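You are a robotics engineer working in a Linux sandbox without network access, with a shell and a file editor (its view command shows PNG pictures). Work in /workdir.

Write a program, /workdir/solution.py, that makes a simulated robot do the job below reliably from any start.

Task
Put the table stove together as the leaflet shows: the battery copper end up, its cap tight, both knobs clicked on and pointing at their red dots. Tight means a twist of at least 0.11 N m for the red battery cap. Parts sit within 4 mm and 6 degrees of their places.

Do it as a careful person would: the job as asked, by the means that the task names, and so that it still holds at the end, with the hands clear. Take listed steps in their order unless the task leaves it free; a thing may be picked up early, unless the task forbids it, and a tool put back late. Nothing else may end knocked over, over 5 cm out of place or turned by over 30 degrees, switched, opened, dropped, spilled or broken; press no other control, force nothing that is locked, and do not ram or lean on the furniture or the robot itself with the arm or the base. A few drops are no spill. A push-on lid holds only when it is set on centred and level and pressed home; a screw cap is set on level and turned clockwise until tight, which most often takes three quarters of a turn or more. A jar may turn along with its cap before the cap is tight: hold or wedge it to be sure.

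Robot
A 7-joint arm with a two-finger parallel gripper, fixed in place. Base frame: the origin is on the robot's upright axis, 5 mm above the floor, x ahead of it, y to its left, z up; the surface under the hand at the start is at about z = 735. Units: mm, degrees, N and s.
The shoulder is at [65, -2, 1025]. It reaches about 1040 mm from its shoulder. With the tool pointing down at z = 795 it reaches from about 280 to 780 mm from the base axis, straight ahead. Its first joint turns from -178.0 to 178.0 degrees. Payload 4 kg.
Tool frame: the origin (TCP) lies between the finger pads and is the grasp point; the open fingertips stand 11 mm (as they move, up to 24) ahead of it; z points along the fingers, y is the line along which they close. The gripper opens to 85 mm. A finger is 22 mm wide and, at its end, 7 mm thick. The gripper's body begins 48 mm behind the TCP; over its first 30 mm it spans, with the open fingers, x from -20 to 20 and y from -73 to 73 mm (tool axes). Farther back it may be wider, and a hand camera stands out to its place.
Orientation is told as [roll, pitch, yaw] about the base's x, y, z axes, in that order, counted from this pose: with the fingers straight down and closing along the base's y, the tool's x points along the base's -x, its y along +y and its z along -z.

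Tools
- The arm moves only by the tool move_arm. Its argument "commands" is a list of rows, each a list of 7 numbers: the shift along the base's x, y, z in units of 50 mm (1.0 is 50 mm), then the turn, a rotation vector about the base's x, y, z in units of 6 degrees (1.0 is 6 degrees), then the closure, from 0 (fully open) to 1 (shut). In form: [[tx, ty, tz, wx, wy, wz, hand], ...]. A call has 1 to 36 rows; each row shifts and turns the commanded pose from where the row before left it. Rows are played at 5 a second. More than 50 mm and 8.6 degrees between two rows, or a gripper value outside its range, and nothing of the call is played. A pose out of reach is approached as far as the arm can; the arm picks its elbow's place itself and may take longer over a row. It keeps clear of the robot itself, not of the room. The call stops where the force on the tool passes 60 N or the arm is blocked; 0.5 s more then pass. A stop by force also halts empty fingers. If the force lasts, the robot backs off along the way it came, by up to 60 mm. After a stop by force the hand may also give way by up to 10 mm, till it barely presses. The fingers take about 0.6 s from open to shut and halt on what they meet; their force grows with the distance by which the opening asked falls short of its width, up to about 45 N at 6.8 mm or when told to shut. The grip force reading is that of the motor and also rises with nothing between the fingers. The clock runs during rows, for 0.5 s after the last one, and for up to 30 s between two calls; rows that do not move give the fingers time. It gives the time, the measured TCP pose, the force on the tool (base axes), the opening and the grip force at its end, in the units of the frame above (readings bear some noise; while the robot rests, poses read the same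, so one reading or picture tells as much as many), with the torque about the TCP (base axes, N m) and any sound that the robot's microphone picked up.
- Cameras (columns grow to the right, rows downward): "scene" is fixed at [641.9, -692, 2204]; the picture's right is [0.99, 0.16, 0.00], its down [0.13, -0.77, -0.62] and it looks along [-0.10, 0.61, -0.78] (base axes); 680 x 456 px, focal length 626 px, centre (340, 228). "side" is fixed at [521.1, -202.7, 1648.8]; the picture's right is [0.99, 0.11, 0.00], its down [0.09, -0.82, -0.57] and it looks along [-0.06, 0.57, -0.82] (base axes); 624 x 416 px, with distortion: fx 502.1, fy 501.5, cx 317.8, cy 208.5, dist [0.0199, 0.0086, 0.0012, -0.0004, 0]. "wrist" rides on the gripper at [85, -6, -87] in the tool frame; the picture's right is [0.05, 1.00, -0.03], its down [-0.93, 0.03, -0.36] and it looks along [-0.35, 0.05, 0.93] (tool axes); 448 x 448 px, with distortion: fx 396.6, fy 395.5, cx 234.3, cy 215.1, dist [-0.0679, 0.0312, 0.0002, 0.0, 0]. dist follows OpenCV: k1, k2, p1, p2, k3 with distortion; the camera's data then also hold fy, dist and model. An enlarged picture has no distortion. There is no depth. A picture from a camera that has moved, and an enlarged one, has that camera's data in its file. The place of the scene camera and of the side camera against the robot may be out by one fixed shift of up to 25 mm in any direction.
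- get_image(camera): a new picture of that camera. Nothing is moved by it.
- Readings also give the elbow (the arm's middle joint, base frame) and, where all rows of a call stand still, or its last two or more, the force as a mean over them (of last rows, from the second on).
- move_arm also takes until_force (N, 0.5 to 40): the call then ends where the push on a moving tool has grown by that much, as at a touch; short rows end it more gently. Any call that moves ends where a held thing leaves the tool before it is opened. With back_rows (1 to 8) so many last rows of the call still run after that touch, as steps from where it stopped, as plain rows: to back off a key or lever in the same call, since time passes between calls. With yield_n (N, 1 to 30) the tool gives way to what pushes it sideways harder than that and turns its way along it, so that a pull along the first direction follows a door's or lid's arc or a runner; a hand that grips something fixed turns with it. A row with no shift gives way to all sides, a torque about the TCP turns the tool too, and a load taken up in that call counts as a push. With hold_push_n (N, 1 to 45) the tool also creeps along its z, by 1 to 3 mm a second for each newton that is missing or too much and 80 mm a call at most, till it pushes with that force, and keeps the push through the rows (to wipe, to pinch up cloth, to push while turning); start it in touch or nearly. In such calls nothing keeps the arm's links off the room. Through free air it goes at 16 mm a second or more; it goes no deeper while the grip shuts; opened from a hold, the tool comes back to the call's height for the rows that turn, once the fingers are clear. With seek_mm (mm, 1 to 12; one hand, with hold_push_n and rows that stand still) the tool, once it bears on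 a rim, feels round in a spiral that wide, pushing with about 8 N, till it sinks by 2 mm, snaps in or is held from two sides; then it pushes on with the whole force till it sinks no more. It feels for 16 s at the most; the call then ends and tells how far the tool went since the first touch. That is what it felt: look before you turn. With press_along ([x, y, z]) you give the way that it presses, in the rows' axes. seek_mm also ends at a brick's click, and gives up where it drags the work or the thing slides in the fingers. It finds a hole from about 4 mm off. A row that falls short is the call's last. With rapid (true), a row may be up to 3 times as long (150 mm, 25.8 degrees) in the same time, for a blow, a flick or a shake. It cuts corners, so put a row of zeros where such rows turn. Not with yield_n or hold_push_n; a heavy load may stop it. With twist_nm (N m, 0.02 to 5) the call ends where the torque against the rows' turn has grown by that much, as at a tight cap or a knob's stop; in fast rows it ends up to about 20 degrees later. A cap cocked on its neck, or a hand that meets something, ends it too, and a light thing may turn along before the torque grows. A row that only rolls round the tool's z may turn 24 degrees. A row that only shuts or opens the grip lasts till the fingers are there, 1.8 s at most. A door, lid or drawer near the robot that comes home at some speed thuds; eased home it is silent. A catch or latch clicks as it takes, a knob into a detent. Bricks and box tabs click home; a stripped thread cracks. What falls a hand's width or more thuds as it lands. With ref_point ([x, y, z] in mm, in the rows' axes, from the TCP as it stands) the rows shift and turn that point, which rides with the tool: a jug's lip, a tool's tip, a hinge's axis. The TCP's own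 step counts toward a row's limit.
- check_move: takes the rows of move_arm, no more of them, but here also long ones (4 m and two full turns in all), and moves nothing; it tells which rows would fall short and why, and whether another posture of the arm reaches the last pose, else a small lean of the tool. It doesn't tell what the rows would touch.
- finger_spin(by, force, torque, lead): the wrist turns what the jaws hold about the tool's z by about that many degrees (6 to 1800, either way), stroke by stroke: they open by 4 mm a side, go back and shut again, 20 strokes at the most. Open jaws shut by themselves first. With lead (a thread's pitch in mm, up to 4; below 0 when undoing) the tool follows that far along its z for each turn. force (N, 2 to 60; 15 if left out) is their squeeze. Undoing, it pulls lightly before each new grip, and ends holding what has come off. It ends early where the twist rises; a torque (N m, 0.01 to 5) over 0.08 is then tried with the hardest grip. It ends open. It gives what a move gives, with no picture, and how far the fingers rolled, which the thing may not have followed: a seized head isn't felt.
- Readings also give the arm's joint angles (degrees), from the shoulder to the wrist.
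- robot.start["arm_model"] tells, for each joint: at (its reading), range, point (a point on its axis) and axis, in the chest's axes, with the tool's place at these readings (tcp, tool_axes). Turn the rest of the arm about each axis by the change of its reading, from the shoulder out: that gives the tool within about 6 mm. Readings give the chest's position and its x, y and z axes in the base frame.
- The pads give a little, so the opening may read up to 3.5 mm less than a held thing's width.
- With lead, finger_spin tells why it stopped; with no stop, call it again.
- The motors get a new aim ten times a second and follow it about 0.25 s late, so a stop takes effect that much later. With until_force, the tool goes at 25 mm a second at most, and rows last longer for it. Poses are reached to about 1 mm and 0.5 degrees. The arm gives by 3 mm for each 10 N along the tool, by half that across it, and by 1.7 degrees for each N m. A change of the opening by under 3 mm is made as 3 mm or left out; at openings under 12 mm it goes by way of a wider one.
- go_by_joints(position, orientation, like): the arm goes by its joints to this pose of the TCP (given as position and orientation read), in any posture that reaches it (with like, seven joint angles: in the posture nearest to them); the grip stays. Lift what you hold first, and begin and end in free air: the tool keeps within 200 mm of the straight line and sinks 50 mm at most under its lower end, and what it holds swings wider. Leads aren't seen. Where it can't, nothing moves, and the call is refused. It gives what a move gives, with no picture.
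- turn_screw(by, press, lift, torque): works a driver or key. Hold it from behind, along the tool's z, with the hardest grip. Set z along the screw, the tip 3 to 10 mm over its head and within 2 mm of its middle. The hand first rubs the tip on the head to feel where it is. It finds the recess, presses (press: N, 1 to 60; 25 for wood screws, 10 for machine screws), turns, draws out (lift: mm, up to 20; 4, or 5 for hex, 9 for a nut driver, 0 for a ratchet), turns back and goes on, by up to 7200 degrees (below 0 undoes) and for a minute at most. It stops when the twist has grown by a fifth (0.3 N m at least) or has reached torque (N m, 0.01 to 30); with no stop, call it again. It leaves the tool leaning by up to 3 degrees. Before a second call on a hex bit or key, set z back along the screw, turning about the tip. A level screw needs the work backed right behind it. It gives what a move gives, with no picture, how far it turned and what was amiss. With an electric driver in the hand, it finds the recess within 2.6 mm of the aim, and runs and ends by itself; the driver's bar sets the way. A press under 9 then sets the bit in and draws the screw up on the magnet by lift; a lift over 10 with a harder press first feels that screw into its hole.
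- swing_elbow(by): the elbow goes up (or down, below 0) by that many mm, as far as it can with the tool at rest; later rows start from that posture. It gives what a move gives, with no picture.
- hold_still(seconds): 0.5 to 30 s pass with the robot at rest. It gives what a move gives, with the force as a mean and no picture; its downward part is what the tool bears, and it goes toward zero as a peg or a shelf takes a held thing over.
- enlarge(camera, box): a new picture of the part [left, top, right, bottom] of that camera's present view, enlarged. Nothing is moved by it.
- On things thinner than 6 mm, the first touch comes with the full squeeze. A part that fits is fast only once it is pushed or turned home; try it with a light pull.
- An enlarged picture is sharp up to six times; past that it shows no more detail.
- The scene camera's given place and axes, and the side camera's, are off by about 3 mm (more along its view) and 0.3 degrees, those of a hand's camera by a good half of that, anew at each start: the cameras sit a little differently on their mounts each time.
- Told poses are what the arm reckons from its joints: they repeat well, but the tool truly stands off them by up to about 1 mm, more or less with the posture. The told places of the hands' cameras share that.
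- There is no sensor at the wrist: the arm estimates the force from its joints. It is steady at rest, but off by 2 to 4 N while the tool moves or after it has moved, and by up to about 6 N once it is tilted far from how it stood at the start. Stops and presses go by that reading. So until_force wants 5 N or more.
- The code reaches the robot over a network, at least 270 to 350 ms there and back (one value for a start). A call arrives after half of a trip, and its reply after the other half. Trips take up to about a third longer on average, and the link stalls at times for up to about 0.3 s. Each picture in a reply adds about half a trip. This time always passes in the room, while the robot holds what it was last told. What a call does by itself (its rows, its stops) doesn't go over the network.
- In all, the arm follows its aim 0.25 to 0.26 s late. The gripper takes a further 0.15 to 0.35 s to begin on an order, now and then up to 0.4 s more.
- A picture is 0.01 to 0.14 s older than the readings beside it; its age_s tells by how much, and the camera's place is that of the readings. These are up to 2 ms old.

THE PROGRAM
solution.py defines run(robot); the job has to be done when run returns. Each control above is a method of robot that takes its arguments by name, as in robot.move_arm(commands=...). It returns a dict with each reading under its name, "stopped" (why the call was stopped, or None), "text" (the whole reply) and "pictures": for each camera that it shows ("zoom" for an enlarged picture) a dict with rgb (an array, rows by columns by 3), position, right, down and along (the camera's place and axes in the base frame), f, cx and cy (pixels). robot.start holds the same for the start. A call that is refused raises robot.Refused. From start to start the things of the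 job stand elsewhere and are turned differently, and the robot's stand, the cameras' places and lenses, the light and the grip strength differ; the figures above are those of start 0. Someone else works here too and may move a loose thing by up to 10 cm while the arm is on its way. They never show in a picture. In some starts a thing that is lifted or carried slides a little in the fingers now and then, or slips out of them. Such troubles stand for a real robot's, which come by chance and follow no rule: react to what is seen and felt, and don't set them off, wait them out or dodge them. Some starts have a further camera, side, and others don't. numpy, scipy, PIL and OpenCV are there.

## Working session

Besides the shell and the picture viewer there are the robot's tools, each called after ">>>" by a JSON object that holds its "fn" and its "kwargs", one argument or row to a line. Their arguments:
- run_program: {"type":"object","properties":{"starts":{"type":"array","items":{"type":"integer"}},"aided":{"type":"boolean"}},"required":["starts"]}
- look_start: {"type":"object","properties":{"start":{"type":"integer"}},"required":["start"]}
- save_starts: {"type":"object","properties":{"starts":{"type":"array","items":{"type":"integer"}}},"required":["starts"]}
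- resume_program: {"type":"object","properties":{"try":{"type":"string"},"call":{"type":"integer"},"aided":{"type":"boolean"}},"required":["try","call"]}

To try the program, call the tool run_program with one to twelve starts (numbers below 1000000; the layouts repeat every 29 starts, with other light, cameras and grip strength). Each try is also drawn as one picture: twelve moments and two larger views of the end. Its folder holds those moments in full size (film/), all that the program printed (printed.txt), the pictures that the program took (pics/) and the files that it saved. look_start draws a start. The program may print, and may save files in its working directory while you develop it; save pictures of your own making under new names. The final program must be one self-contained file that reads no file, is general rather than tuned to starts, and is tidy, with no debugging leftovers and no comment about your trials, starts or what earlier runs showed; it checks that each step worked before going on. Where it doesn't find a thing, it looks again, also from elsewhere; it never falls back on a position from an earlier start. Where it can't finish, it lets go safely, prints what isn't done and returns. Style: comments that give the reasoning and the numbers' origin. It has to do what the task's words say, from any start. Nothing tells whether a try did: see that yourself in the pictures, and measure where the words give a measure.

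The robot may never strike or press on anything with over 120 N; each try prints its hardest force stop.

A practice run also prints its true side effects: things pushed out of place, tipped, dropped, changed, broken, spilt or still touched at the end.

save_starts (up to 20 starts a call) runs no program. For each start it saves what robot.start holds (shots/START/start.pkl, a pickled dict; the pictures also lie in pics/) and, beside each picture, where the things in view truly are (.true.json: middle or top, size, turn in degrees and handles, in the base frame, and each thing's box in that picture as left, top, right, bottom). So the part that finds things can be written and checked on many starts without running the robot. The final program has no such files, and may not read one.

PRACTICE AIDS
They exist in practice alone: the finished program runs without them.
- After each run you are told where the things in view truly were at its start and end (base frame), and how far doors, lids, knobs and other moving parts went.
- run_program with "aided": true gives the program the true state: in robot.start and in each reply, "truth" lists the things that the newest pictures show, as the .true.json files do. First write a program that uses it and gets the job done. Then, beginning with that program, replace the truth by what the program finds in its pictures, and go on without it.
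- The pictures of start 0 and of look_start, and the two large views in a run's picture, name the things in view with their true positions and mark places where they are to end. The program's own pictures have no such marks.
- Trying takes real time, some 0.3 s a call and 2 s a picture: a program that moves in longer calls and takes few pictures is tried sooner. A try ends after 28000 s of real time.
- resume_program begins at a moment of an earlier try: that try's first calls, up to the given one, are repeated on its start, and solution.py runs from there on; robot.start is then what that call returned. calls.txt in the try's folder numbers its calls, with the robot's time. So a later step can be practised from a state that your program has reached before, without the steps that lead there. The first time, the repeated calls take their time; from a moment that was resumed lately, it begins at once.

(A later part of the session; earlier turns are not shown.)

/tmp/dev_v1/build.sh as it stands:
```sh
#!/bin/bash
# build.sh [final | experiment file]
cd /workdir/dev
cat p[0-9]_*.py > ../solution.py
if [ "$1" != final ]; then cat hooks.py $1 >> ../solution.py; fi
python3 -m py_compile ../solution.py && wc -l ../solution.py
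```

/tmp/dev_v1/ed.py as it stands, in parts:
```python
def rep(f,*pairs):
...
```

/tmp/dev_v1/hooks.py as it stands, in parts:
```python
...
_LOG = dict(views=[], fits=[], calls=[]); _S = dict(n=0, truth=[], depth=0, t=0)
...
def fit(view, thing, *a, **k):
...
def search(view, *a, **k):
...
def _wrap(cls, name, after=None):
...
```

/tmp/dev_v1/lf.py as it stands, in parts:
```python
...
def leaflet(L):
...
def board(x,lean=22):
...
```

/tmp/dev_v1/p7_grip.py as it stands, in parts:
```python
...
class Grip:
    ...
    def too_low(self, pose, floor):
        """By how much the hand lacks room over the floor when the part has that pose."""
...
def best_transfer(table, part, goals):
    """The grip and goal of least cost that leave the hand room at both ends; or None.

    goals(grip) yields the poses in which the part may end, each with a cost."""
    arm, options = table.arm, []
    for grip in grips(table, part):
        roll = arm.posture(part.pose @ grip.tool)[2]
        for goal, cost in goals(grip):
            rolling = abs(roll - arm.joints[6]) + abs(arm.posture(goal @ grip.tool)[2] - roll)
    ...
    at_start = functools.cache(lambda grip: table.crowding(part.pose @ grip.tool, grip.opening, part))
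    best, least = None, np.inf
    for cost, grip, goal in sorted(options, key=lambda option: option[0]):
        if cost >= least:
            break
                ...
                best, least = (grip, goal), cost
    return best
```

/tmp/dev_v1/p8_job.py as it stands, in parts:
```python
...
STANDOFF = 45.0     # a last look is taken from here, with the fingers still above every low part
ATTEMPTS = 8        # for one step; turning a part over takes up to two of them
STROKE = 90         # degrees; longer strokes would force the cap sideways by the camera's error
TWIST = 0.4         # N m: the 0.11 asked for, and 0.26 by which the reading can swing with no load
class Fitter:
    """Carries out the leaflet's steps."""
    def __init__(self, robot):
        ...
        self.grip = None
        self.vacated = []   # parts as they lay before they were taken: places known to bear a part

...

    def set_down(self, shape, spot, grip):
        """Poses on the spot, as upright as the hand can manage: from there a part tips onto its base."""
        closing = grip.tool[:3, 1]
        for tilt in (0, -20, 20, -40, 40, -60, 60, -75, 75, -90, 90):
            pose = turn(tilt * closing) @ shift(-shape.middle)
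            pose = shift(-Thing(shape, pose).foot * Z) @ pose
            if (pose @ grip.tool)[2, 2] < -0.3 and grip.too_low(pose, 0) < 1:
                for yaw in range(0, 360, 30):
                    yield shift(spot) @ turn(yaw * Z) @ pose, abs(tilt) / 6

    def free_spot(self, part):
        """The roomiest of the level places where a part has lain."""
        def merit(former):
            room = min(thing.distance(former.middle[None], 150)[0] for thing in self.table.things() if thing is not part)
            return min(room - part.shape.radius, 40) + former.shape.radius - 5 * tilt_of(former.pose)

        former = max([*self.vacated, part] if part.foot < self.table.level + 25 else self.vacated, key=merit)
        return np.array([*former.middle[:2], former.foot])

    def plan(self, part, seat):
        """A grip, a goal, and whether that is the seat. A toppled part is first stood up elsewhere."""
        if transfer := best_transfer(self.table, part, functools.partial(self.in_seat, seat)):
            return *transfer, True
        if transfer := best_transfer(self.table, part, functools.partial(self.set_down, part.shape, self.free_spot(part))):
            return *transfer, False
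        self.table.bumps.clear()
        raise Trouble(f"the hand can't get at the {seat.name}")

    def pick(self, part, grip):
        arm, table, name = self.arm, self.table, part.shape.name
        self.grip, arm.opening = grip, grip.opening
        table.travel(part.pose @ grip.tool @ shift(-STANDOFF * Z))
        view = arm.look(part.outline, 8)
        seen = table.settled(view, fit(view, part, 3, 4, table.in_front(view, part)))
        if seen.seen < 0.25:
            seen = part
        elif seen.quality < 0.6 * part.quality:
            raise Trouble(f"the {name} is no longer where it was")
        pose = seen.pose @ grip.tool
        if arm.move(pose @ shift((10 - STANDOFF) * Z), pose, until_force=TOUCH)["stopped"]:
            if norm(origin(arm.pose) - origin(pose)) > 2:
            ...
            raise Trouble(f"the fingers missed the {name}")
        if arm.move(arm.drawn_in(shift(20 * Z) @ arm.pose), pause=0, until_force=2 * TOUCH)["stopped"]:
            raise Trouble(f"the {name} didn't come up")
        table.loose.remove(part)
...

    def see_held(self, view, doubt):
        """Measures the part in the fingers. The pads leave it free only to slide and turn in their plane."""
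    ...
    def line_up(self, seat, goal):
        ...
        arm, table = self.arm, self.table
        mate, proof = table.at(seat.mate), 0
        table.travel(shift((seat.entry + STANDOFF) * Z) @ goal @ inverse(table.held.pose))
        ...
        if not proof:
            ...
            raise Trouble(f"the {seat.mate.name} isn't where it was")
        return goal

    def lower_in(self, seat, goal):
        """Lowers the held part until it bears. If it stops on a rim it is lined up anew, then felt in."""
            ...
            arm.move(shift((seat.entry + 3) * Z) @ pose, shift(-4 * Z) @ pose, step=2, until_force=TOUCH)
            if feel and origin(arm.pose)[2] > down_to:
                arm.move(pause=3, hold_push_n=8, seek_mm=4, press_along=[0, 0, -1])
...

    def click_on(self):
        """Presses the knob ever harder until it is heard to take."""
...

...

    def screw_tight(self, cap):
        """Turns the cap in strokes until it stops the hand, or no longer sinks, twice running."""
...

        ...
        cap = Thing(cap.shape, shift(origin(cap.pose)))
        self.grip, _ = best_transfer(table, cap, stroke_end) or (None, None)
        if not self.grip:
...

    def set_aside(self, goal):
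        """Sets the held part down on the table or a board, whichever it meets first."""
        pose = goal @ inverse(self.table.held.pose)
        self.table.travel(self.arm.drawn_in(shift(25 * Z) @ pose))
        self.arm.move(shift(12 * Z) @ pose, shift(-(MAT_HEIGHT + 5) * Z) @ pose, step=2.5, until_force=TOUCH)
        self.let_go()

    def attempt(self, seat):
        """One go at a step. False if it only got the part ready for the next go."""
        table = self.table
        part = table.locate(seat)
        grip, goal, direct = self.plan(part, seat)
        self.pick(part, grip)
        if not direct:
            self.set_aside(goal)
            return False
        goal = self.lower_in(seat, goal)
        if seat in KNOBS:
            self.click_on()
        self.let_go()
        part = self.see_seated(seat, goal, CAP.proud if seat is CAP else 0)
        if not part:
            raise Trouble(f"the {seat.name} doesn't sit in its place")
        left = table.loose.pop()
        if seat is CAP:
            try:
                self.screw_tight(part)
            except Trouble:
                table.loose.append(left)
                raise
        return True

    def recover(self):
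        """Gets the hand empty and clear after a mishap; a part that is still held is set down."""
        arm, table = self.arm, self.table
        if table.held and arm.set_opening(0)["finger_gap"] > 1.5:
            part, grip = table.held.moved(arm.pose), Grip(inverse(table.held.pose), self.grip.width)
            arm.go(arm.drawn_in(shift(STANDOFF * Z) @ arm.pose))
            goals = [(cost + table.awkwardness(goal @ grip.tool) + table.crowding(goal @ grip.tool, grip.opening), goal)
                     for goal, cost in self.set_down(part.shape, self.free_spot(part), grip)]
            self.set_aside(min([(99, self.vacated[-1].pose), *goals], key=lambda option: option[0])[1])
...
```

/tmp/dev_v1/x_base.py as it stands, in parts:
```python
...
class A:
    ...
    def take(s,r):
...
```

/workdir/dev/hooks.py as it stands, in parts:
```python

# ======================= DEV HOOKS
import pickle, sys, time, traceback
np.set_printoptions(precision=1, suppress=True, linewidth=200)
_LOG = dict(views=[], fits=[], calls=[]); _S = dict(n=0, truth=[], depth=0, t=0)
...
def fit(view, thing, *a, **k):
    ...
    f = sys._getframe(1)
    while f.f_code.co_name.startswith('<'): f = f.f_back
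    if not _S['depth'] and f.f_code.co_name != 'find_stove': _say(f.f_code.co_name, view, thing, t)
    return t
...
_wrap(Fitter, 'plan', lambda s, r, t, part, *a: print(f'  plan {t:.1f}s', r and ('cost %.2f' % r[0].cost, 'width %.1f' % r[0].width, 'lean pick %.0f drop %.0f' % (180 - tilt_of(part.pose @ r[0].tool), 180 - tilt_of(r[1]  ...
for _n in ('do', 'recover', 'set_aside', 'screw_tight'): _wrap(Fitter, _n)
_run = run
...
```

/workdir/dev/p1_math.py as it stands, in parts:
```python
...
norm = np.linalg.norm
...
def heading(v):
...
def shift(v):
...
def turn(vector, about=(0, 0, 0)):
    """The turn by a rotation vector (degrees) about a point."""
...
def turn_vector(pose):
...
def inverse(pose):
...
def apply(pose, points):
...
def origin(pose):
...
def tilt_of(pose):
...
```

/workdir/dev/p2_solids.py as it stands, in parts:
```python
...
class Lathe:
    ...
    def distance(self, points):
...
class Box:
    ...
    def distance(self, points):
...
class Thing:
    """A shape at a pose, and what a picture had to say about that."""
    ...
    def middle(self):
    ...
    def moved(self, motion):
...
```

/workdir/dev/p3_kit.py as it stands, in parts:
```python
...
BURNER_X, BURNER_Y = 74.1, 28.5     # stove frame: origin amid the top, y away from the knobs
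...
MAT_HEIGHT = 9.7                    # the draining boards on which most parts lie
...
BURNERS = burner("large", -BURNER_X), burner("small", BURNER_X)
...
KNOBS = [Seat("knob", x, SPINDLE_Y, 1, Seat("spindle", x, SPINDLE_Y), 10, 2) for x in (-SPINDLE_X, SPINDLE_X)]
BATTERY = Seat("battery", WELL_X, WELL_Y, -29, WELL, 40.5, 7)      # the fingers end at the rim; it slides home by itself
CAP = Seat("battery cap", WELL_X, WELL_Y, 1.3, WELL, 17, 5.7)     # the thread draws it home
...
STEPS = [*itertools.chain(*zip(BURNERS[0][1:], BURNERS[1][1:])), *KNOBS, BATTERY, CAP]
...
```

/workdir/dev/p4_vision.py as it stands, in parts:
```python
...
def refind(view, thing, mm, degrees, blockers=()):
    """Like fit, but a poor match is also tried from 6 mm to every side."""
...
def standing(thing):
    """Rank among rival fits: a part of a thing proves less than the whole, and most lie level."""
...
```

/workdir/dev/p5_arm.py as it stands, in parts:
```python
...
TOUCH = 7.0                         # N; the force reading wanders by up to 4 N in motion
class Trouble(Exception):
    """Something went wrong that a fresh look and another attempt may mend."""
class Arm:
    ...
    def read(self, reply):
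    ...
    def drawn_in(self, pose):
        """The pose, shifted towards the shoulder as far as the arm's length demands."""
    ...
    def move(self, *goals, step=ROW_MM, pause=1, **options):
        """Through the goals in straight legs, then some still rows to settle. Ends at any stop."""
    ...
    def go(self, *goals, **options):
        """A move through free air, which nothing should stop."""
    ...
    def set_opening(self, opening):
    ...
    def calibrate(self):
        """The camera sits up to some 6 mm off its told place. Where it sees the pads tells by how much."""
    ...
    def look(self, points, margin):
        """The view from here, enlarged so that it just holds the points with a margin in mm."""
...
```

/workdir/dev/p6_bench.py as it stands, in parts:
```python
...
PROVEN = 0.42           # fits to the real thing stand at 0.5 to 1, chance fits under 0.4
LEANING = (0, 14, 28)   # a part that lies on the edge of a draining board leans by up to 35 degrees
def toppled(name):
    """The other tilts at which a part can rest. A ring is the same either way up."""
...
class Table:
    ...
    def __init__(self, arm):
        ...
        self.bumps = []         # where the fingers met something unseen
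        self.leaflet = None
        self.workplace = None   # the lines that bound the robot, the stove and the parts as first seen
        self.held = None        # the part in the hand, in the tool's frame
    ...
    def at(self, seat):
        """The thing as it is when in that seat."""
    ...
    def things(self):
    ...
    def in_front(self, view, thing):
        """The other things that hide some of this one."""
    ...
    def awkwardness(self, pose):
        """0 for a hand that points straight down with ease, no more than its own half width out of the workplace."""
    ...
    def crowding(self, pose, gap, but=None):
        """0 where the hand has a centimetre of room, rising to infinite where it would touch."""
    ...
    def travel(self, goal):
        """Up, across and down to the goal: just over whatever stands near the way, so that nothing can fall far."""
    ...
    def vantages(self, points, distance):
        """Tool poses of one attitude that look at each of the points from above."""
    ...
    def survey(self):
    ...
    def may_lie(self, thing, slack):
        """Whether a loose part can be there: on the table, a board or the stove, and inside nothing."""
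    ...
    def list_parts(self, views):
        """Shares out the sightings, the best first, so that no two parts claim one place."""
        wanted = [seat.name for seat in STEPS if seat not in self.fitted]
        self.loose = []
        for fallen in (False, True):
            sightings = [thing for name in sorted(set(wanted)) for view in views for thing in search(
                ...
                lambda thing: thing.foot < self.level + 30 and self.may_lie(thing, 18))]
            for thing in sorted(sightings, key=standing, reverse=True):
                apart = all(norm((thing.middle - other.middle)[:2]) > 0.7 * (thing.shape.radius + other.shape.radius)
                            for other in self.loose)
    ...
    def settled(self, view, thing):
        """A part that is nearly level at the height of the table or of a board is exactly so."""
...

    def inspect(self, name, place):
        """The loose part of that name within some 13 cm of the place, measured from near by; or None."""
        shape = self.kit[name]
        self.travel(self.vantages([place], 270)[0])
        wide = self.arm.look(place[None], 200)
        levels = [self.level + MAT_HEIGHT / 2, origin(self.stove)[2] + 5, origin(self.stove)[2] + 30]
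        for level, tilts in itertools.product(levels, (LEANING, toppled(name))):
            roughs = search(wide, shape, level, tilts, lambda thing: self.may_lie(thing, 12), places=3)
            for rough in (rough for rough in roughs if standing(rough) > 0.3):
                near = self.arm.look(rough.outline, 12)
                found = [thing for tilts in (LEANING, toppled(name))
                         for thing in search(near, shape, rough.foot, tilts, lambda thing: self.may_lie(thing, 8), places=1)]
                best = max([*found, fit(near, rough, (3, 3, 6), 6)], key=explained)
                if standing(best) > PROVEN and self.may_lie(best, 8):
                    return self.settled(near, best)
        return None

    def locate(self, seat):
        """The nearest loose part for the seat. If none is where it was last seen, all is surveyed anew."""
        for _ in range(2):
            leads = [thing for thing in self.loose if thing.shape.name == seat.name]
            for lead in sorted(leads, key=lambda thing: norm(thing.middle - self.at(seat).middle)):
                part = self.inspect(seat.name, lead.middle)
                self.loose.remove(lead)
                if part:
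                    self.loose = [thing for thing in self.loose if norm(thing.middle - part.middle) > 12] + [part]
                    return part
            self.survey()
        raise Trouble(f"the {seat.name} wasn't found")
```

```bash
cd /workdir/dev && export OMP_NUM_THREADS=1 OPENBLAS_NUM_THREADS=1; python3 - <<'E'
from ed import rep
s=open('p6_bench.py').read()
s=s[:s.index('    def inspect(')]+'''    def inspect(self, name, place):
        """The loose part of that name within some 13 cm of the place, measured from near by; or None."""
        shape, top, roughs = self.kit[name], origin(self.stove)[2], []
        place = np.r_[place[:2], min(place[2], top)]
        self.travel(self.vantages([place], 270)[0])
        wide = self.arm.look(place[None], 200)
        for level, tilts in itertools.product((self.level + MAT_HEIGHT / 2, top + 5, top + 30), (LEANING, toppled(name))):
            roughs += search(wide, shape, level, tilts, lambda thing: self.may_lie(thing, 12), places=3)
            if any(standing(rough) > PROVEN and norm(rough.middle - place) < 25 for rough in roughs):
                break
        for rough in sorted((rough for rough in roughs if standing(rough) > 0.3), key=standing, reverse=True)[:4]:
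            near = self.arm.look(rough.outline, 12)
            found = [fit(near, rough, (3, 3, 6), 6)]
            for tilts in (LEANING, toppled(name)):
                found += search(near, shape, rough.foot, tilts, lambda thing: self.may_lie(thing, 8), places=1)
            best = max(found, key=explained)
            if standing(best) > PROVEN and self.may_lie(best, 8):
                return self.settled(near, best)
        return None

    def leads(self, seat):
        """Where to look for the seat's part: where one was last seen, the nearest first; then on the stove."""
        known = [thing for thing in self.loose if thing.shape.name == seat.name]
        for lead in sorted(known, key=lambda thing: norm(thing.middle - self.at(seat).middle)):
            self.loose.remove(lead)
            yield lead.middle
            self.refuted.append(lead)
        yield from apply(self.stove, [(-BURNER_X, 0, 0), (BURNER_X, 0, 0)])

    def locate(self, seat):
        """A loose part for the seat. If no lead turns one up, all is surveyed anew."""
        for place in self.leads(seat):
            if part := self.inspect(seat.name, place):
                self.loose = [thing for thing in self.loose if norm(thing.middle - part.middle) > 12] + [part]
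                return part
        self.doubted = True
        raise Trouble(f"the {seat.name} wasn't found")


'''
open('p6_bench.py','w').write(s)
rep('p6_bench.py','''        self.leaflet = None
''','''        self.refuted = []       # sightings that a close look didn't bear out
        self.leaflet = None
''',
'''        wanted = [seat.name for seat in STEPS if seat not in self.fitted]
        self.loose = []
''','''        def promise(thing):
            return standing(thing) - 0.2 * sum(
                old.shape.name == thing.shape.name and norm(old.middle - thing.middle) < 25 for old in self.refuted)

        wanted = [seat.name for seat in STEPS if seat not in self.fitted]
        self.loose = []
''','for thing in sorted(sightings, key=standing, reverse=True):\n                apart','for thing in sorted(sightings, key=promise, reverse=True):\n                apart')
rep('p7_grip.py','''    """The grip and goal of least cost that leave the hand room at both ends; or None.
''','''    """The least cost, with its grip and goal, that leaves the hand room at both ends; infinite if none does.
''','    best, least = None, np.inf\n','    best, least = (None, None), np.inf\n','    return best\n','    return least, *best\n')
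s=open('p8_job.py').read()
def cut(a,b,new):
    global s
    i=s.index(a); j=s.index(b,i) if b else len(s); s=s[:i]+new+s[j:]
cut('    def set_down(','    def pick(','''    def set_down(self, shape, spot, grip):
        """Poses on the spot, as upright as the hand can manage. Within its tipping angle a part falls onto its base."""
        closing, tipping = grip.tool[:3, 1], 0.8 * heading((shape.middle[2], shape.radius))
        for tilt in (-90, *np.linspace(-tipping, tipping, 9), 90):
            pose = turn(tilt * closing) @ shift(-shape.middle)
            pose = shift(-Thing(shape, pose).foot * Z) @ pose
            # A hand that leans far can't go all the way down, and a squat part may drop that little.
            drop = max(grip.too_low(pose, 0), 0)
            if (pose @ grip.tool)[2, 2] < -0.3 and drop < tipping / 3:
                for yaw in range(0, 360, 30):
                    yield shift(spot + drop * Z) @ turn(yaw * Z) @ pose, drop / 4 + (
                        10 if abs(tilt) == 90 else 3 * (tilt / tipping) ** 2)

    def free_spot(self, part):
        """Of the places where a part has lain: a level and roomy one, in easy reach."""
        def merit(former):
            room = min(thing.distance(former.middle[None], 150)[0] for thing in self.table.things() if thing is not part)
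            reach = norm((former.middle - self.arm.shoulder)[:2])
            return (min(room - part.shape.radius, 40) + former.shape.radius - 5 * tilt_of(former.pose)
                    - abs(reach - 560) / 10 - 1000 * (former.foot > self.table.level + 25))

        former = max([*self.vacated, part], key=merit)
        return np.array([*former.middle[:2], former.foot])

    def plan(self, part, seat):
        """A grip, a goal, and whether that is the seat. A toppled part is first stood up elsewhere."""
        cost, grip, goal = best_transfer(self.table, part, functools.partial(self.in_seat, seat))
        if cost > DETOUR:
            aside = best_transfer(self.table, part, functools.partial(self.set_down, part.shape, self.free_spot(part)))
            if aside[0] + DETOUR < cost:
                return *aside[1:], False
        if not grip:
            self.table.bumps.clear()
            raise Trouble(f"the hand can't get at the {seat.name}")
        return grip, goal, True

    def lift(self, height):
        """Whether what is held comes up freely. A knob or a cap that has taken hold is not torn off."""
        arm = self.arm
        return not arm.move(arm.drawn_in(shift(height * Z) @ arm.pose), pause=0, until_force=2 * TOUCH)["stopped"]

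''')
s=s.replace('''        if arm.move(arm.drawn_in(shift(20 * Z) @ arm.pose), pause=0, until_force=2 * TOUCH)["stopped"]:
''','''        if not self.lift(20):
''').replace('table.settled(view, fit(view, part, 3, 4,','table.settled(view, refind(view, part, 3, 4,')
s=s.replace('''ATTEMPTS = 8        # for one step; turning a part over takes up to two of them
''','''ATTEMPTS = 10       # for one step; turning a part over takes up to two of them
DETOUR = 7.0        # the cost of setting a part down and taking it anew; a plain transfer costs 0 to 3
''').replace('''        self.vacated = []''','''        self.clicked = []   # the seats at which a knob was heard to take
        self.vacated = []''')
cut('        mate, proof = table.at','    def lower_in','''        proof = 0
        table.travel(shift((seat.entry + STANDOFF) * Z) @ goal @ inverse(table.held.pose))
        for doubt, height in ((2.5, 14), (1.0, 6)):
            mate = table.at(seat.mate)
            view = arm.look(np.vstack([table.held.moved(arm.pose).outline, mate.outline]), 8)
            blockers = [self.see_held(view, doubt), *table.in_front(view, mate)]
            seen = (fit if proof else refind)(view, mate, (doubt, doubt, 0.4), 0.1, blockers)
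            if seen.quality > PROVEN and seen.seen > 0.3 * proof + 0.1:
                correction, proof = shift((seen.middle - mate.middle) * [1, 1, 0]), seen.seen
                table.stove, goal = correction @ table.stove, correction @ goal
            if not proof:
                table.doubted = True
                raise Trouble(f"the {seat.mate.name} isn't where it was")
            arm.go(shift((seat.entry + height) * Z) @ goal @ inverse(table.held.pose), until_force=2 * TOUCH)
        return goal

''')
s=s.replace('''            if feel and origin(arm.pose)[2] > down_to:''','''            if arm.gap < 1.5:
                raise Trouble(f"the {seat.name} has slipped out of the fingers")
            if feel and origin(arm.pose)[2] > down_to:''').replace('''                return goal
            arm.go(shift(STANDOFF * Z) @ arm.pose)
''','''                return
            if not self.lift(seat.entry + 10):
                break
''')
cut('    def click_on(','    def screw_tight','''    def click_on(self, seat):
        """Presses the knob ever harder until it is heard to take."""
        forces = [20, 32, 45, 45]
        while "snap" not in self.arm.heard and "click" not in self.arm.heard:
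            if not forces:
                raise Trouble("the knob didn't click")
            self.arm.move(pause=7, hold_push_n=forces.pop(0), press_along=[0, 0, -1])
        self.clicked.append(seat)

    def let_go(self):
        """Opens, draws back, and notes where the part was left."""
        arm, table = self.arm, self.table
        if table.held:
            table.loose.append(table.held.moved(arm.pose))
        arm.set_opening(max(self.grip.opening, arm.gap + 4))
        table.held = self.grip = None
        arm.go(arm.drawn_in(arm.pose @ shift(-STANDOFF * Z)))

    def see_seated(self, seat):
        """The part as seen in its seat, or None. The limits keep a millimetre and a degree inside the task's."""
        play = seat.proud / 2   # a cap may be anywhere on its thread
        place = self.table.at(seat).moved(shift(play * Z * (seat is CAP)))
        view = self.arm.look(place.outline, 8)
        # Of the battery only the end shows: too little to tell its lean, which the well limits anyway.
        part = fit(view, place, 3, 0.5 if seat is BATTERY else 3, self.table.in_front(view, place))
        off = part.middle - place.middle
        askew = norm(turn_vector(part.pose @ inverse(place.pose))) if place.shape.period else tilt_of(part.pose)
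        good = part.quality > PROVEN and part.coloured > 0.3 and norm(off[:2]) < 3 and abs(off[2]) < 3 + play
        return part if good and askew < 5 and (seat in self.clicked or seat not in KNOBS) else None

''')
s=s.replace('self.grip, _ = best_transfer(table, cap, stroke_end) or (None, None)','self.grip = best_transfer(table, cap, stroke_end)[1]')
cut('    def set_aside(',None,'''    def set_aside(self, goal):
        """Sets the held part down on the table or a board."""
        pose = goal @ inverse(self.table.held.pose)
        self.table.travel(self.arm.drawn_in(shift(25 * Z) @ pose))
        self.arm.move(shift(-2 * Z) @ pose, step=2.5, until_force=TOUCH)
        self.let_go()

    def carry_in(self, seat):
        """Takes a part to the seat. False if it was only stood up for the next attempt."""
        part = self.table.locate(seat)
        grip, goal, direct = self.plan(part, seat)
        self.pick(part, grip)
        if not direct:
            self.set_aside(goal)
            return False
        self.lower_in(seat, goal)
        if seat in KNOBS:
            self.click_on(seat)
        self.let_go()
        return True

    def attempt(self, seat):
        """One go at a step; True if the step is then done."""
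        table = self.table

        def left_there():
            return [thing for thing in table.loose if thing.shape.name == seat.name
                    and norm((thing.middle - table.at(seat).middle)[:2]) < 30]

        part = None
        if left_there():
            table.travel(table.vantages([table.at(seat).middle], 220)[0])
            part = self.see_seated(seat)
        if not part:
            if not self.carry_in(seat):
                return False
            if not (part := self.see_seated(seat)):
                raise Trouble(f"the {seat.name} doesn't sit in its place")
        if seat is CAP:
            self.screw_tight(part)
        for lead in left_there():
            table.loose.remove(lead)
        table.fitted.append(seat)
        return True

    def recover(self):
        """Gets the hand empty and clear after a mishap; a part that is still held is set down."""
        arm, table = self.arm, self.table
        if table.held and arm.set_opening(0)["finger_gap"] > 1.5 and self.lift(STANDOFF):
            part, grip = table.held.moved(arm.pose), Grip(inverse(table.held.pose), self.grip.width)
            goals = [(cost + table.awkwardness(goal @ grip.tool) + table.crowding(goal @ grip.tool, grip.opening), goal)
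                     for goal, cost in self.set_down(part.shape, self.free_spot(part), grip)]
            self.set_aside(min([(99, self.vacated[-1].pose), *goals], key=lambda option: option[0])[1])
        elif self.grip:
            self.let_go()

    def do(self, seat):
        """Whether the step could be done. Each attempt begins with an empty hand and a new look."""
        for count in range(ATTEMPTS):
            try:
                self.recover()
                if self.table.doubted or count % 4 == 3:
                    self.table.survey()
                if self.attempt(seat):
                    return True
            except Trouble as trouble:
                print(f"{seat.name}: {trouble}")
        with contextlib.suppress(Trouble):
            self.recover()
        return False

    def confirm(self, seat):
        """Looks again at a part that later work may have shifted, and sets it right if so."""
        self.table.fitted.remove(seat)
        self.table.loose.append(self.table.at(seat))
        return self.do(seat)


def run(robot):
    fitter = Fitter(robot)
    fitter.arm.calibrate()
    # The pot stands alone lie open and loose, right beside the knobs and the cap.
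    if all(map(fitter.do, STEPS)) and all(fitter.confirm(stack[-1]) for stack in BURNERS):
        print("The stove is put together.")
    else:
        print("Not done:", ", ".join(seat.name for seat in STEPS if seat not in fitter.table.fitted))
    with contextlib.suppress(Trouble):
        fitter.arm.go(fitter.arm.drawn_in(shift(80 * Z) @ fitter.arm.pose))
''')
open('p8_job.py','w').write(s)
rep('hooks.py',"for _n in ('do', 'recover', 'set_aside', 'screw_tight'): _wrap(Fitter, _n)","for _n in ('do', 'set_aside', 'screw_tight'): _wrap(Fitter, _n)\n_wrap(Arm, 'calibrate', lambda s, r, t: print('  calib', s.camera_error))\n_wrap(Table, 'find_leaflet', lambda s, r, t: (_LOG.update(leaflet=s.leaflet and (s.leaflet.pose, s.leaflet.shape.solids[0].low, s.leaflet.shape.solids[0].high)), print('  leaflet', s.leaflet and (s.leaflet.middle, s.leaflet.shape.solids[0].high - s.leaflet.shape.solids[0].low))))",
"    while f.f_code.co_name.startswith('<'): f = f.f_back","    while f.f_code.co_name.startswith('<') or f.f_code.co_name == 'refind': f = f.f_back",
"!= 'find_stove'","not in ('find_stove', 'calibrate')",
"# ======================= DEV HOOKS","\n\n# ======================= DEV HOOKS")
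E
python3 s4.py 17; ./build.sh
```

```text
drip bowl 180 ['NONE 0'] 1s
large burner head 180 ['aside c3.5 48/42 tilt90'] 0s
large flame ring 90 ['aside c1.8 42/17 tilt31', 'aside c1.5 30/29 tilt31', 'aside c1.8 42/17 tilt31', 'aside c1.9 44/17 tilt31'] 3s
large burner lid 180 ['NONE 41'] 0s
pot stand 110 ['aside c5.0 42/36 tilt90', 'aside c3.2 62/27 tilt39', 'aside c3.2 62/27 tilt39', 'aside c3.2 62/27 tilt39'] 1s
pot stand 180 ['aside c4.9 36/54 tilt90'] 0s
knob 127 ['aside c4.0 45/42 tilt42', 'aside c3.9 43/42 tilt42', 'aside c5.1 41/54 tilt42', 'aside c4.1 40/48 tilt42'] 2s
knob 180 ['aside c5.9 60/30 tilt90'] 1s
battery 90 ['aside c2.1 18/66 tilt6', 'D c3.4 54/36 tilt0', 'aside c2.4 36/51 tilt3', 'aside c2.6 12/69 tilt9'] 1s
battery cap 90 ['aside c1.6 23/39 tilt33', 'D c3.2 54/36 tilt0', 'aside c1.8 42/26 tilt22', 'aside c2.0 6/41 tilt43'] 2s
battery cap 180 ['aside c4.1 54/36 tilt90'] 0s
1636 ../solution.py
```

>>> {"fn": "run_program", "kwargs": {
  "starts": [0,1,3,4,5,7,8,9,10,13,16,17],
  "aided": true
}}

```text
start 0: the program did not end by itself; ended at 51 s after 40 calls; force stops 0; side effects: none; picture: runs/016_start0/film.png
truly, at the start (base frame, mm): table stove middle [391.0, 444.0, 775.0], turned -42.0 degrees; drip bowl middle [2.0, 669.0, 751.0], turned -124.0 degrees; large burner head middle [321.0, 735.0, 744.0], turned -135.0 degrees; large flame ring middle [219.0, 573.0, 750.0], turned -161.0 degrees; large burner lid middle [115.0, 548.0, 751.0], turned -47.0 degrees; iron pot stand middle [171.0, 742.0, 772.0], turned 111.0 degrees; drip bowl middle [699.0, 192.0, 751.0], turned -109.0 degrees; small burner head middle [654.0, 443.0, 749.0], turned 157.0 degrees; small flame ring middle [581.0, 329.0, 750.0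], turned 68.0 degrees; small burner lid middle [564.0, 246.0, 751.0], turned -76.0 degrees; iron pot stand middle [793.0, 336.0, 769.0], turned -44.0 degrees; battery middle [496.0, 167.0, 768.0], turned -118.0 degrees; stove knob middle [156.0, 425.0, 747.0], turned 130.0 degrees; stove knob middle [447.0, 203.0, 756.0], turned -161.0 degrees; red battery cap middle [609.0, 101.0, 755.0], turned 139.0 degrees; green draining board middle [136.0, 631.0, 739.0], turned -45.0 degrees
truly, at the end (base frame, mm): table stove middle [391.0, 444.0, 775.0], turned -42.0 degrees; drip bowl middle [2.0, 669.0, 751.0], turned -124.0 degrees; large burner head middle [321.0, 735.0, 744.0], turned -135.0 degrees; large flame ring middle [219.0, 573.0, 750.0], turned -161.0 degrees; large burner lid middle [115.0, 548.0, 751.0], turned -47.0 degrees; iron pot stand middle [171.0, 742.0, 772.0], turned 111.0 degrees; drip bowl middle [699.0, 192.0, 751.0], turned -109.0 degrees; small burner head middle [654.0, 443.0, 749.0], turned 157.0 degrees; small flame ring middle [581.0, 329.0, 750.0], turned 68.0 degrees; small burner lid middle [564.0, 246.0, 751.0], turned -76.0 degrees; iron pot stand middle [793.0, 336.0, 769.0], turned -44.0 degrees; battery middle [496.0, 167.0, 768.0], turned -118.0 degrees; stove knob middle [156.0, 425.0, 747.0], turned 130.0 degrees; stove knob middle [447.0, 203.0, 756.0], turned -161.0 degrees; red battery cap middle [609.0, 101.0, 755.0], turned 139.0 degrees; grey draining board middle [636.0, 235.0, 739.0], turned -41.0 degrees
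 1247.8] o[9.6, 24.9, -170.9] F[-1.1, 1.9, -0.5] T[-0.23, -0.24, -0.12] g85.1/0.1 j[ 41  85 -10]  
   #20 24.1 swing_ n0 {'by': 300} p[549.8, 160.7, 1247.7] o[9.6, 24.9, -170.9] F[-1.1, 1.9, -0.6] T[-0.24, -0.26, -0.1] g85.1/0.1 j[ 41  85 -10]  {'out of reach, approached as far as the arm can': 'row 1'}
> find_stove  #24
  stove [390.3 441.  799.5] -42.2 4.2s
> find_leaflet #24
   #25 33.7 move_a n11  p[423.4, 396.5, 1239.9] o[-13.0, 48.0, -136.0] F[-2.5, -0.6, 1.4] T[-0.12, -0.32, -0.13] g85.1/0.1 j[24 45 24]  
   #30 38.4 move_a n6  p[337.5, 461.1, 1239.8] o[3.5, 49.2, -125.7] F[-2.4, 1.5, -1.6] T[-0.03, -0.54, -0.11] g85.1/0.1 j[  5  43 -21]  
  leaflet (array([599.9, 702.6, 889. ]), array([439.1, 303.8,  10.3]))
> measure_stove #34
   #35 44.7 move_a n12  p[342.6, 502.9, 910.2] o[-0.3, 0.1, -135.1] F[-0.7, 0.7, 0.1] T[-0.17, -0.14, 0.11] g85.1/0.0 j[  5  68 -13]  
  v7 search boss q0.87 s1.00 c1.0 at[354.7 514.6 805.1] tilt 0.2  
   #37 47.6 move_a n7  p[452.7, 403.5, 911.1] o[0.2, -0.1, -135.0] F[-0.8, -1.8, -1.1] T[0.29, -0.03, -0.03] g85.1/0.1 j[ 7 67  3]  
  v8 search boss q0.82 s1.00 c1.0 at[465.3 414.6 805.1] tilt 0.2  
   #39 50.3 move_a n6  p[416.2, 298.0, 905.5] o[0.1, 0.1, -135.0] F[-1.7, 1.3, -1.5] T[-0.19, -0.27, -0.1] g85.1/0.1 j[ 6 56  8]  
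  v9 search well q0.78 s1.00 c1.0 at[429.4 308.1 800.4] tilt 0.2  
  v7 measure_stove boss q0.87 s1.00 c1.0 at[354.7 514.6 805.1] tilt 0.1 d[0. 0. 0.] [-0.1  0.  -0. ] 
  v8 measure_stove boss q0.82 s1.00 c1.0 at[465.3 414.6 805.1] tilt 0.0 d[0. 0. 0.] [-0.  0.  0.] 
  v9 measure_stove well q0.78 s1.00 c1.0 at[429.3 308.1 800.3] tilt 0.0 d[-0.  -0.  -0.1] [-0. -0. -0.] 
  v7 measure_stove boss q0.87 s1.00 c1.0 at[354.4 514.3 804.1] tilt 0.1 d[-0.2 -0.3 -1.1] [-0.1  0.  -0. ] 
  v8 measure_stove boss q0.82 s1.00 c1.0 at[465.1 414.3 804.1] tilt 0.0 d[-0.2 -0.3 -1.1] [-0.  0.  0.] 
  v9 measure_stove well q0.78 s1.00 c1.0 at[429.1 307.8 799.3] tilt 0.0 d[-0.2 -0.3 -1.1] [-0. -0. -0.] 
  v7 measure_stove boss q0.87 s1.00 c1.0 at[354.4 514.3 804.1] tilt 0.1 d[-0. -0. -0.] [-0.1  0.  -0. ] 
  v8 measure_stove boss q0.82 s1.00 c1.0 at[465.1 414.3 804. ] tilt 0.0 d[-0. -0. -0.] [-0.  0.  0.] 
  v9 measure_stove well q0.78 s1.00 c1.0 at[429.1 307.8 799.3] tilt 0.0 d[-0. -0. -0.] [-0. -0. -0.] 
  stove [390.5 443.  793.5] -42.1 scale 1.0056 level 733.7 [{'name': 'table stove', 'centre': [391.0, 444.0, 775.0], 'size': [306.0, 226.0, 80.0], 'yaw': -42.0, 'tilt': 0, 'foot_top_z': [735.0, 815.0]}]
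> list_parts  #40

start 1: the program ran to its end; ended at 985 s after 543 calls; force stops 0; side effects: none; picture: runs/016_start1/film.png
truly, at the start (base frame, mm): table stove middle [427.0, 392.0, 774.0], turned -48.0 degrees; drip bowl middle [33.0, 559.0, 749.0], turned -114.0 degrees; large burner head middle [338.0, 758.0, 742.0], turned -165.0 degrees; large flame ring middle [422.0, 638.0, 739.0], turned -60.0 degrees; large burner lid middle [188.0, 499.0, 749.0], turned -112.0 degrees; iron pot stand middle [211.0, 669.0, 771.0], turned 48.0 degrees; drip bowl middle [704.0, 55.0, 749.0], turned 116.0 degrees; small burner head middle [718.0, 349.0, 751.0], turned -95.0 degrees; small flame ring middle [674.0, 238.0, 748.0], turned -48.0 degrees; small burner lid middle [649.0, 159.0, 749.0], turned 114.0 degrees; iron pot stand middle [778.0, 178.0, 771.0], turned -57.0 degrees; battery middle [573.0, 156.0, 767.0], turned -18.0 degrees; stove knob middle [131.0, 414.0, 755.0], turned -112.0 degrees; stove knob middle [488.0, 122.0, 745.0], turned 73.0 degrees; red battery cap middle [600.0, 20.0, 753.0], turned -139.0 degrees; grey draining board middle [677.0, 181.0, 737.0], turned -53.0 degrees
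truly, at the end (base frame, mm): table stove middle [430.0, 392.0, 774.0], turned -47.0 degrees; drip bowl middle [400.0, 469.0, 801.0], turned -129.0 degrees; large burner head middle [400.0, 469.0, 813.0], turned 177.0 degrees; large flame ring middle [400.0, 470.0, 824.0], turned -77.0 degrees; large burner lid middle [401.0, 470.0, 831.0], turned -129.0 degrees; iron pot stand middle [400.0, 470.0, 823.0], turned 42.0 degrees; drip bowl middle [504.0, 356.0, 801.0], turned 158.0 degrees; small burner head middle [504.0, 355.0, 813.0], turned -82.0 degrees; small flame ring middle [503.0, 355.0, 824.0], turned -35.0 degrees; small burner lid middle [503.0, 355.0, 831.0], turned 127.0 degrees; iron pot stand middle [504.0, 357.0, 823.0], turned -47.0 degrees; battery middle [457.0, 249.0, 789.0], turned -3.0 degrees; stove knob middle [336.0, 368.0, 807.0], turned -48.0 degrees; stove knob middle [399.0, 300.0, 807.0], turned -47.0 degrees; red battery cap middle [457.0, 249.0, 813.0], turned 104.0 degrees
                                                                                                                                                                                                                                                                                                                                                                                                                                                                                                                                                                                                                                                                                                                                                                                                                                                                                                                                                                                                                                                                                                                                                                                                                                                                                                                                                                                                                             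                                                                                                                                                                                                                                                                                                                                                                                                                                                                                                                                                                                                                                                                                                                                                                                                                                                                                                                                                                                                                                                                                                                                       
 END calls 543 t 985.3 cpu 128

start 3: the simulator could not run this start; take another

start 4: the simulator could not run this start; take another

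start 5: the program ran to its end; ended at 847 s after 392 calls; force stops 0; side effects: none; picture: runs/016_start5/film.png
truly, at the start (base frame, mm): table stove middle [427.0, 429.0, 782.0], turned -38.0 degrees; drip bowl middle [96.0, 665.0, 758.0], turned 48.0 degrees; large burner head middle [184.0, 533.0, 760.0], turned 84.0 degrees; large flame ring middle [262.0, 580.0, 757.0], turned 110.0 degrees; large burner lid middle [357.0, 664.0, 758.0], turned -156.0 degrees; iron pot stand middle [271.0, 794.0, 776.0], turned 24.0 degrees; drip bowl middle [694.0, 117.0, 758.0], turned 4.0 degrees; small burner head middle [776.0, 410.0, 750.0], turned -151.0 degrees; small flame ring middle [550.0, 263.0, 757.0], turned -156.0 degrees; small burner lid middle [651.0, 292.0, 758.0], turned -131.0 degrees; iron pot stand middle [853.0, 298.0, 777.0], turned -49.0 degrees; battery middle [538.0, 115.0, 776.0], turned 87.0 degrees; stove knob middle [170.0, 408.0, 759.0], turned 73.0 degrees; stove knob middle [490.0, 188.0, 763.0], turned -136.0 degrees; red battery cap middle [595.0, 81.0, 762.0], turned 16.0 degrees; grey draining board middle [673.0, 214.0, 746.0], turned -47.0 degrees
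truly, at the end (base frame, mm): table stove middle [427.0, 429.0, 782.0], turned -38.0 degrees; drip bowl middle [384.0, 501.0, 809.0], turned 26.0 degrees; large burner head middle [384.0, 500.0, 821.0], turned 76.0 degrees; large flame ring middle [385.0, 499.0, 831.0], turned 103.0 degrees; large burner lid middle [384.0, 500.0, 838.0], turned -164.0 degrees; iron pot stand middle [384.0, 501.0, 830.0], turned -38.0 degrees; drip bowl middle [505.0, 406.0, 809.0], turned 24.0 degrees; small burner head middle [505.0, 405.0, 821.0], turned -129.0 degrees; small flame ring middle [506.0, 405.0, 831.0], turned -134.0 degrees; small burner lid middle [506.0, 405.0, 838.0], turned -104.0 degrees; iron pot stand middle [506.0, 406.0, 830.0], turned -38.0 degrees; battery middle [476.0, 292.0, 797.0], turned 107.0 degrees; stove knob middle [338.0, 390.0, 815.0], turned -38.0 degrees; stove knob middle [411.0, 333.0, 815.0], turned -38.0 degrees; red battery cap middle [476.0, 292.0, 814.0], turned 66.0 degrees; grey draining board middle [673.0, 214.0, 746.0], turned -47.0 degrees
                                                                                                                                                                                                                                                                                                                                                                                                                                                                                                                                                                                                                                                                                                                                                                                                                                                                                                                                                                                                                                                                                                                                                                                                                                                                                                                                                     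                                                                                                                                                                                                                                                                                                                                                                                                                                                                                                                                                                                                                                                                                                                                                                                                                                                                                                                                                                                                                                                                                                                                                                                                               
 END calls 392 t 846.6 cpu 118

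start 7: the program ran to its end; ended at 781 s after 363 calls; force stops 0; side effects: none; picture: runs/016_start7/film.png
truly, at the start (base frame, mm): table stove middle [503.0, 445.0, 779.0], turned -131.0 degrees; drip bowl middle [71.0, 545.0, 757.0], turned 39.0 degrees; large burner head middle [380.0, 565.0, 757.0], turned -132.0 degrees; large flame ring middle [211.0, 513.0, 756.0], turned 97.0 degrees; large burner lid middle [254.0, 461.0, 757.0], turned -151.0 degrees; iron pot stand middle [282.0, 744.0, 777.0], turned 105.0 degrees; drip bowl middle [718.0, 151.0, 757.0], turned -29.0 degrees; small burner head middle [680.0, 319.0, 759.0], turned -115.0 degrees; small flame ring middle [637.0, 239.0, 756.0], turned -103.0 degrees; small burner lid middle [686.0, 49.0, 757.0], turned -52.0 degrees; iron pot stand middle [825.0, 252.0, 777.0], turned -175.0 degrees; battery middle [644.0, 180.0, 774.0], turned 85.0 degrees; stove knob middle [212.0, 390.0, 762.0], turned -125.0 degrees; stove knob middle [546.0, 128.0, 762.0], turned 116.0 degrees; red battery cap middle [616.0, 75.0, 761.0], turned 124.0 degrees
truly, at the end (base frame, mm): table stove middle [503.0, 445.0, 779.0], turned -131.0 degrees; drip bowl middle [478.0, 372.0, 804.0], turned 0.0 degrees; large burner head middle [572.0, 482.0, 816.0], turned -156.0 degrees; large flame ring middle [572.0, 483.0, 825.0], turned 57.0 degrees; large burner lid middle [573.0, 483.0, 832.0], turned -162.0 degrees; iron pot stand middle [478.0, 372.0, 824.0], turned 50.0 degrees; drip bowl middle [573.0, 482.0, 804.0], turned 21.0 degrees; small burner head middle [477.0, 373.0, 816.0], turned -97.0 degrees; small flame ring middle [477.0, 374.0, 825.0], turned -84.0 degrees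; small burner lid middle [477.0, 374.0, 832.0], turned -2.0 degrees; iron pot stand middle [573.0, 482.0, 824.0], turned -131.0 degrees; battery middle [373.0, 406.0, 793.0], turned 139.0 degrees; stove knob middle [471.0, 530.0, 810.0], turned -131.0 degrees; stove knob middle [414.0, 465.0, 810.0], turned -131.0 degrees; red battery cap middle [372.0, 405.0, 810.0], turned -87.0 degrees; grey draining board middle [684.0, 206.0, 745.0], turned -33.0 degrees
                                                                                                                                                                                                                                                                                                                                                                                                                                                                                                                                                                                                                                                                                                                                                                                                                                                                                                                                                                                                                                                                                                                                                                                                                                                                                                                                                                                                                                                                                                                                                                                                                                                                                                                                                                                                                                                                                                                                                                                                               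                                                                                                                                                                                                                                                                                                                                                                                                                                                                                                                                                     
 END calls 363 t 780.9 cpu 108

start 8: the simulator could not run this start; take another

start 9: the program ran to its end; ended at 1308 s after 633 calls; force stops 0; side effects: none; picture: runs/016_start9/film.png
truly, at the start (base frame, mm): table stove middle [404.0, 426.0, 790.0], turned -39.0 degrees; drip bowl middle [35.0, 667.0, 767.0], turned 95.0 degrees; large burner head middle [390.0, 705.0, 758.0], turned 63.0 degrees; large flame ring middle [151.0, 533.0, 766.0], turned -46.0 degrees; large burner lid middle [269.0, 585.0, 767.0], turned 109.0 degrees; iron pot stand middle [293.0, 795.0, 784.0], turned 21.0 degrees; drip bowl middle [708.0, 111.0, 767.0], turned -66.0 degrees; small burner head middle [663.0, 492.0, 758.0], turned 89.0 degrees; small flame ring middle [656.0, 299.0, 766.0], turned -48.0 degrees; small burner lid middle [696.0, 241.0, 767.0], turned 19.0 degrees; iron pot stand middle [793.0, 358.0, 788.0], turned 63.0 degrees; battery middle [523.0, 142.0, 773.0], turned -133.0 degrees; stove knob middle [147.0, 455.0, 772.0], turned -83.0 degrees; stove knob middle [507.0, 229.0, 772.0], turned 104.0 degrees; red battery cap middle [602.0, 78.0, 760.0], turned -133.0 degrees
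truly, at the end (base frame, mm): table stove middle [404.0, 426.0, 790.0], turned -39.0 degrees; drip bowl middle [363.0, 498.0, 817.0], turned 58.0 degrees; large burner head middle [363.0, 498.0, 829.0], turned 57.0 degrees; large flame ring middle [363.0, 499.0, 839.0], turned -55.0 degrees; large burner lid middle [363.0, 499.0, 846.0], turned 100.0 degrees; iron pot stand middle [483.0, 402.0, 838.0], turned -39.0 degrees; drip bowl middle [482.0, 402.0, 817.0], turned -17.0 degrees; small burner head middle [482.0, 402.0, 829.0], turned 80.0 degrees; small flame ring middle [483.0, 402.0, 839.0], turned -27.0 degrees; small burner lid middle [482.0, 402.0, 846.0], turned 41.0 degrees; iron pot stand middle [363.0, 499.0, 838.0], turned 51.0 degrees; battery middle [451.0, 290.0, 805.0], turned -114.0 degrees; stove knob middle [315.0, 390.0, 823.0], turned -39.0 degrees; stove knob middle [386.0, 332.0, 823.0], turned -39.0 degrees; red battery cap middle [451.0, 289.0, 823.0], turned -100.0 degrees
                                                                                                                                                                                                                                                                                                                                                                                                                                                                                                                                                                                                                                                                                                                                                                                                                                                                                                                                                                                                                                                                                                                                                                                                                                                                                                                                                                                                                                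                                                                                                                                                                                                                                                                                                                                                                                                                                                                                                                                                                                                                                                                                                                                                                                                                                                                                                                                                                                                                                                                                                                                   
 END calls 633 t 1307.9 cpu 193

start 10: the program ran to its end; ended at 731 s after 356 calls; force stops 0; side effects: none; picture: runs/016_start10/film.png
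truly, at the start (base frame, mm): table stove middle [521.0, 390.0, 772.0], turned 137.0 degrees; drip bowl middle [54.0, 562.0, 745.0], turned 83.0 degrees; large burner head middle [363.0, 639.0, 752.0], turned -143.0 degrees; large flame ring middle [292.0, 555.0, 749.0], turned 121.0 degrees; large burner lid middle [261.0, 465.0, 750.0], turned 82.0 degrees; iron pot stand middle [268.0, 683.0, 770.0], turned -4.0 degrees; drip bowl middle [685.0, 102.0, 750.0], turned 25.0 degrees; small burner head middle [739.0, 327.0, 752.0], turned 111.0 degrees; small flame ring middle [653.0, 201.0, 749.0], turned 85.0 degrees; small burner lid middle [600.0, 137.0, 750.0], turned -83.0 degrees; iron pot stand middle [875.0, 148.0, 769.0], turned 90.0 degrees; battery middle [542.0, 54.0, 767.0], turned 7.0 degrees; stove knob middle [223.0, 350.0, 755.0], turned 100.0 degrees; stove knob middle [512.0, 107.0, 755.0], turned -28.0 degrees; red battery cap middle [598.0, -5.0, 753.0], turned -171.0 degrees; grey draining board middle [696.0, 124.0, 738.0], turned -49.0 degrees
truly, at the end (base frame, mm): table stove middle [522.0, 390.0, 772.0], turned 137.0 degrees; drip bowl middle [448.0, 419.0, 798.0], turned 41.0 degrees; large burner head middle [557.0, 320.0, 810.0], turned 174.0 degrees; large flame ring middle [558.0, 320.0, 820.0], turned 78.0 degrees; large burner lid middle [558.0, 320.0, 826.0], turned 37.0 degrees; iron pot stand middle [449.0, 419.0, 819.0], turned -43.0 degrees; drip bowl middle [556.0, 320.0, 798.0], turned 39.0 degrees; small burner head middle [448.0, 420.0, 810.0], turned 127.0 degrees; small flame ring middle [449.0, 420.0, 820.0], turned 102.0 degrees; small burner lid middle [449.0, 420.0, 826.0], turned -35.0 degrees; iron pot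 stand middle [557.0, 320.0, 819.0], turned 137.0 degrees; battery middle [485.0, 526.0, 786.0], turned 64.0 degrees; stove knob middle [544.0, 480.0, 804.0], turned 137.0 degrees; stove knob middle [610.0, 420.0, 804.0], turned 137.0 degrees; red battery cap middle [485.0, 525.0, 803.0], turned 39.0 degrees; table stove leaflet middle [681.0, 620.0, 861.0], turned -46.0 degrees
                                                                                                                                                                                                                                                                                                                                                                                                                                                                                                                                                                                                                                                                                                                                                                                                                                                                                                                                                                                                                                                                                                                                                                                                                                                                                                                                                                                                                                                                                                                                                                                                                                                                                                                                                                                                                                                                                                                                                                                                                                                                                                  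                                                                                                                                                                                                                                                                                                                                                                                                                                                                   
 END calls 356 t 731.0 cpu 97

start 13: the simulator could not run this start; take another

start 16: the simulator could not run this start; take another

start 17: the simulator could not run this start; take another
```

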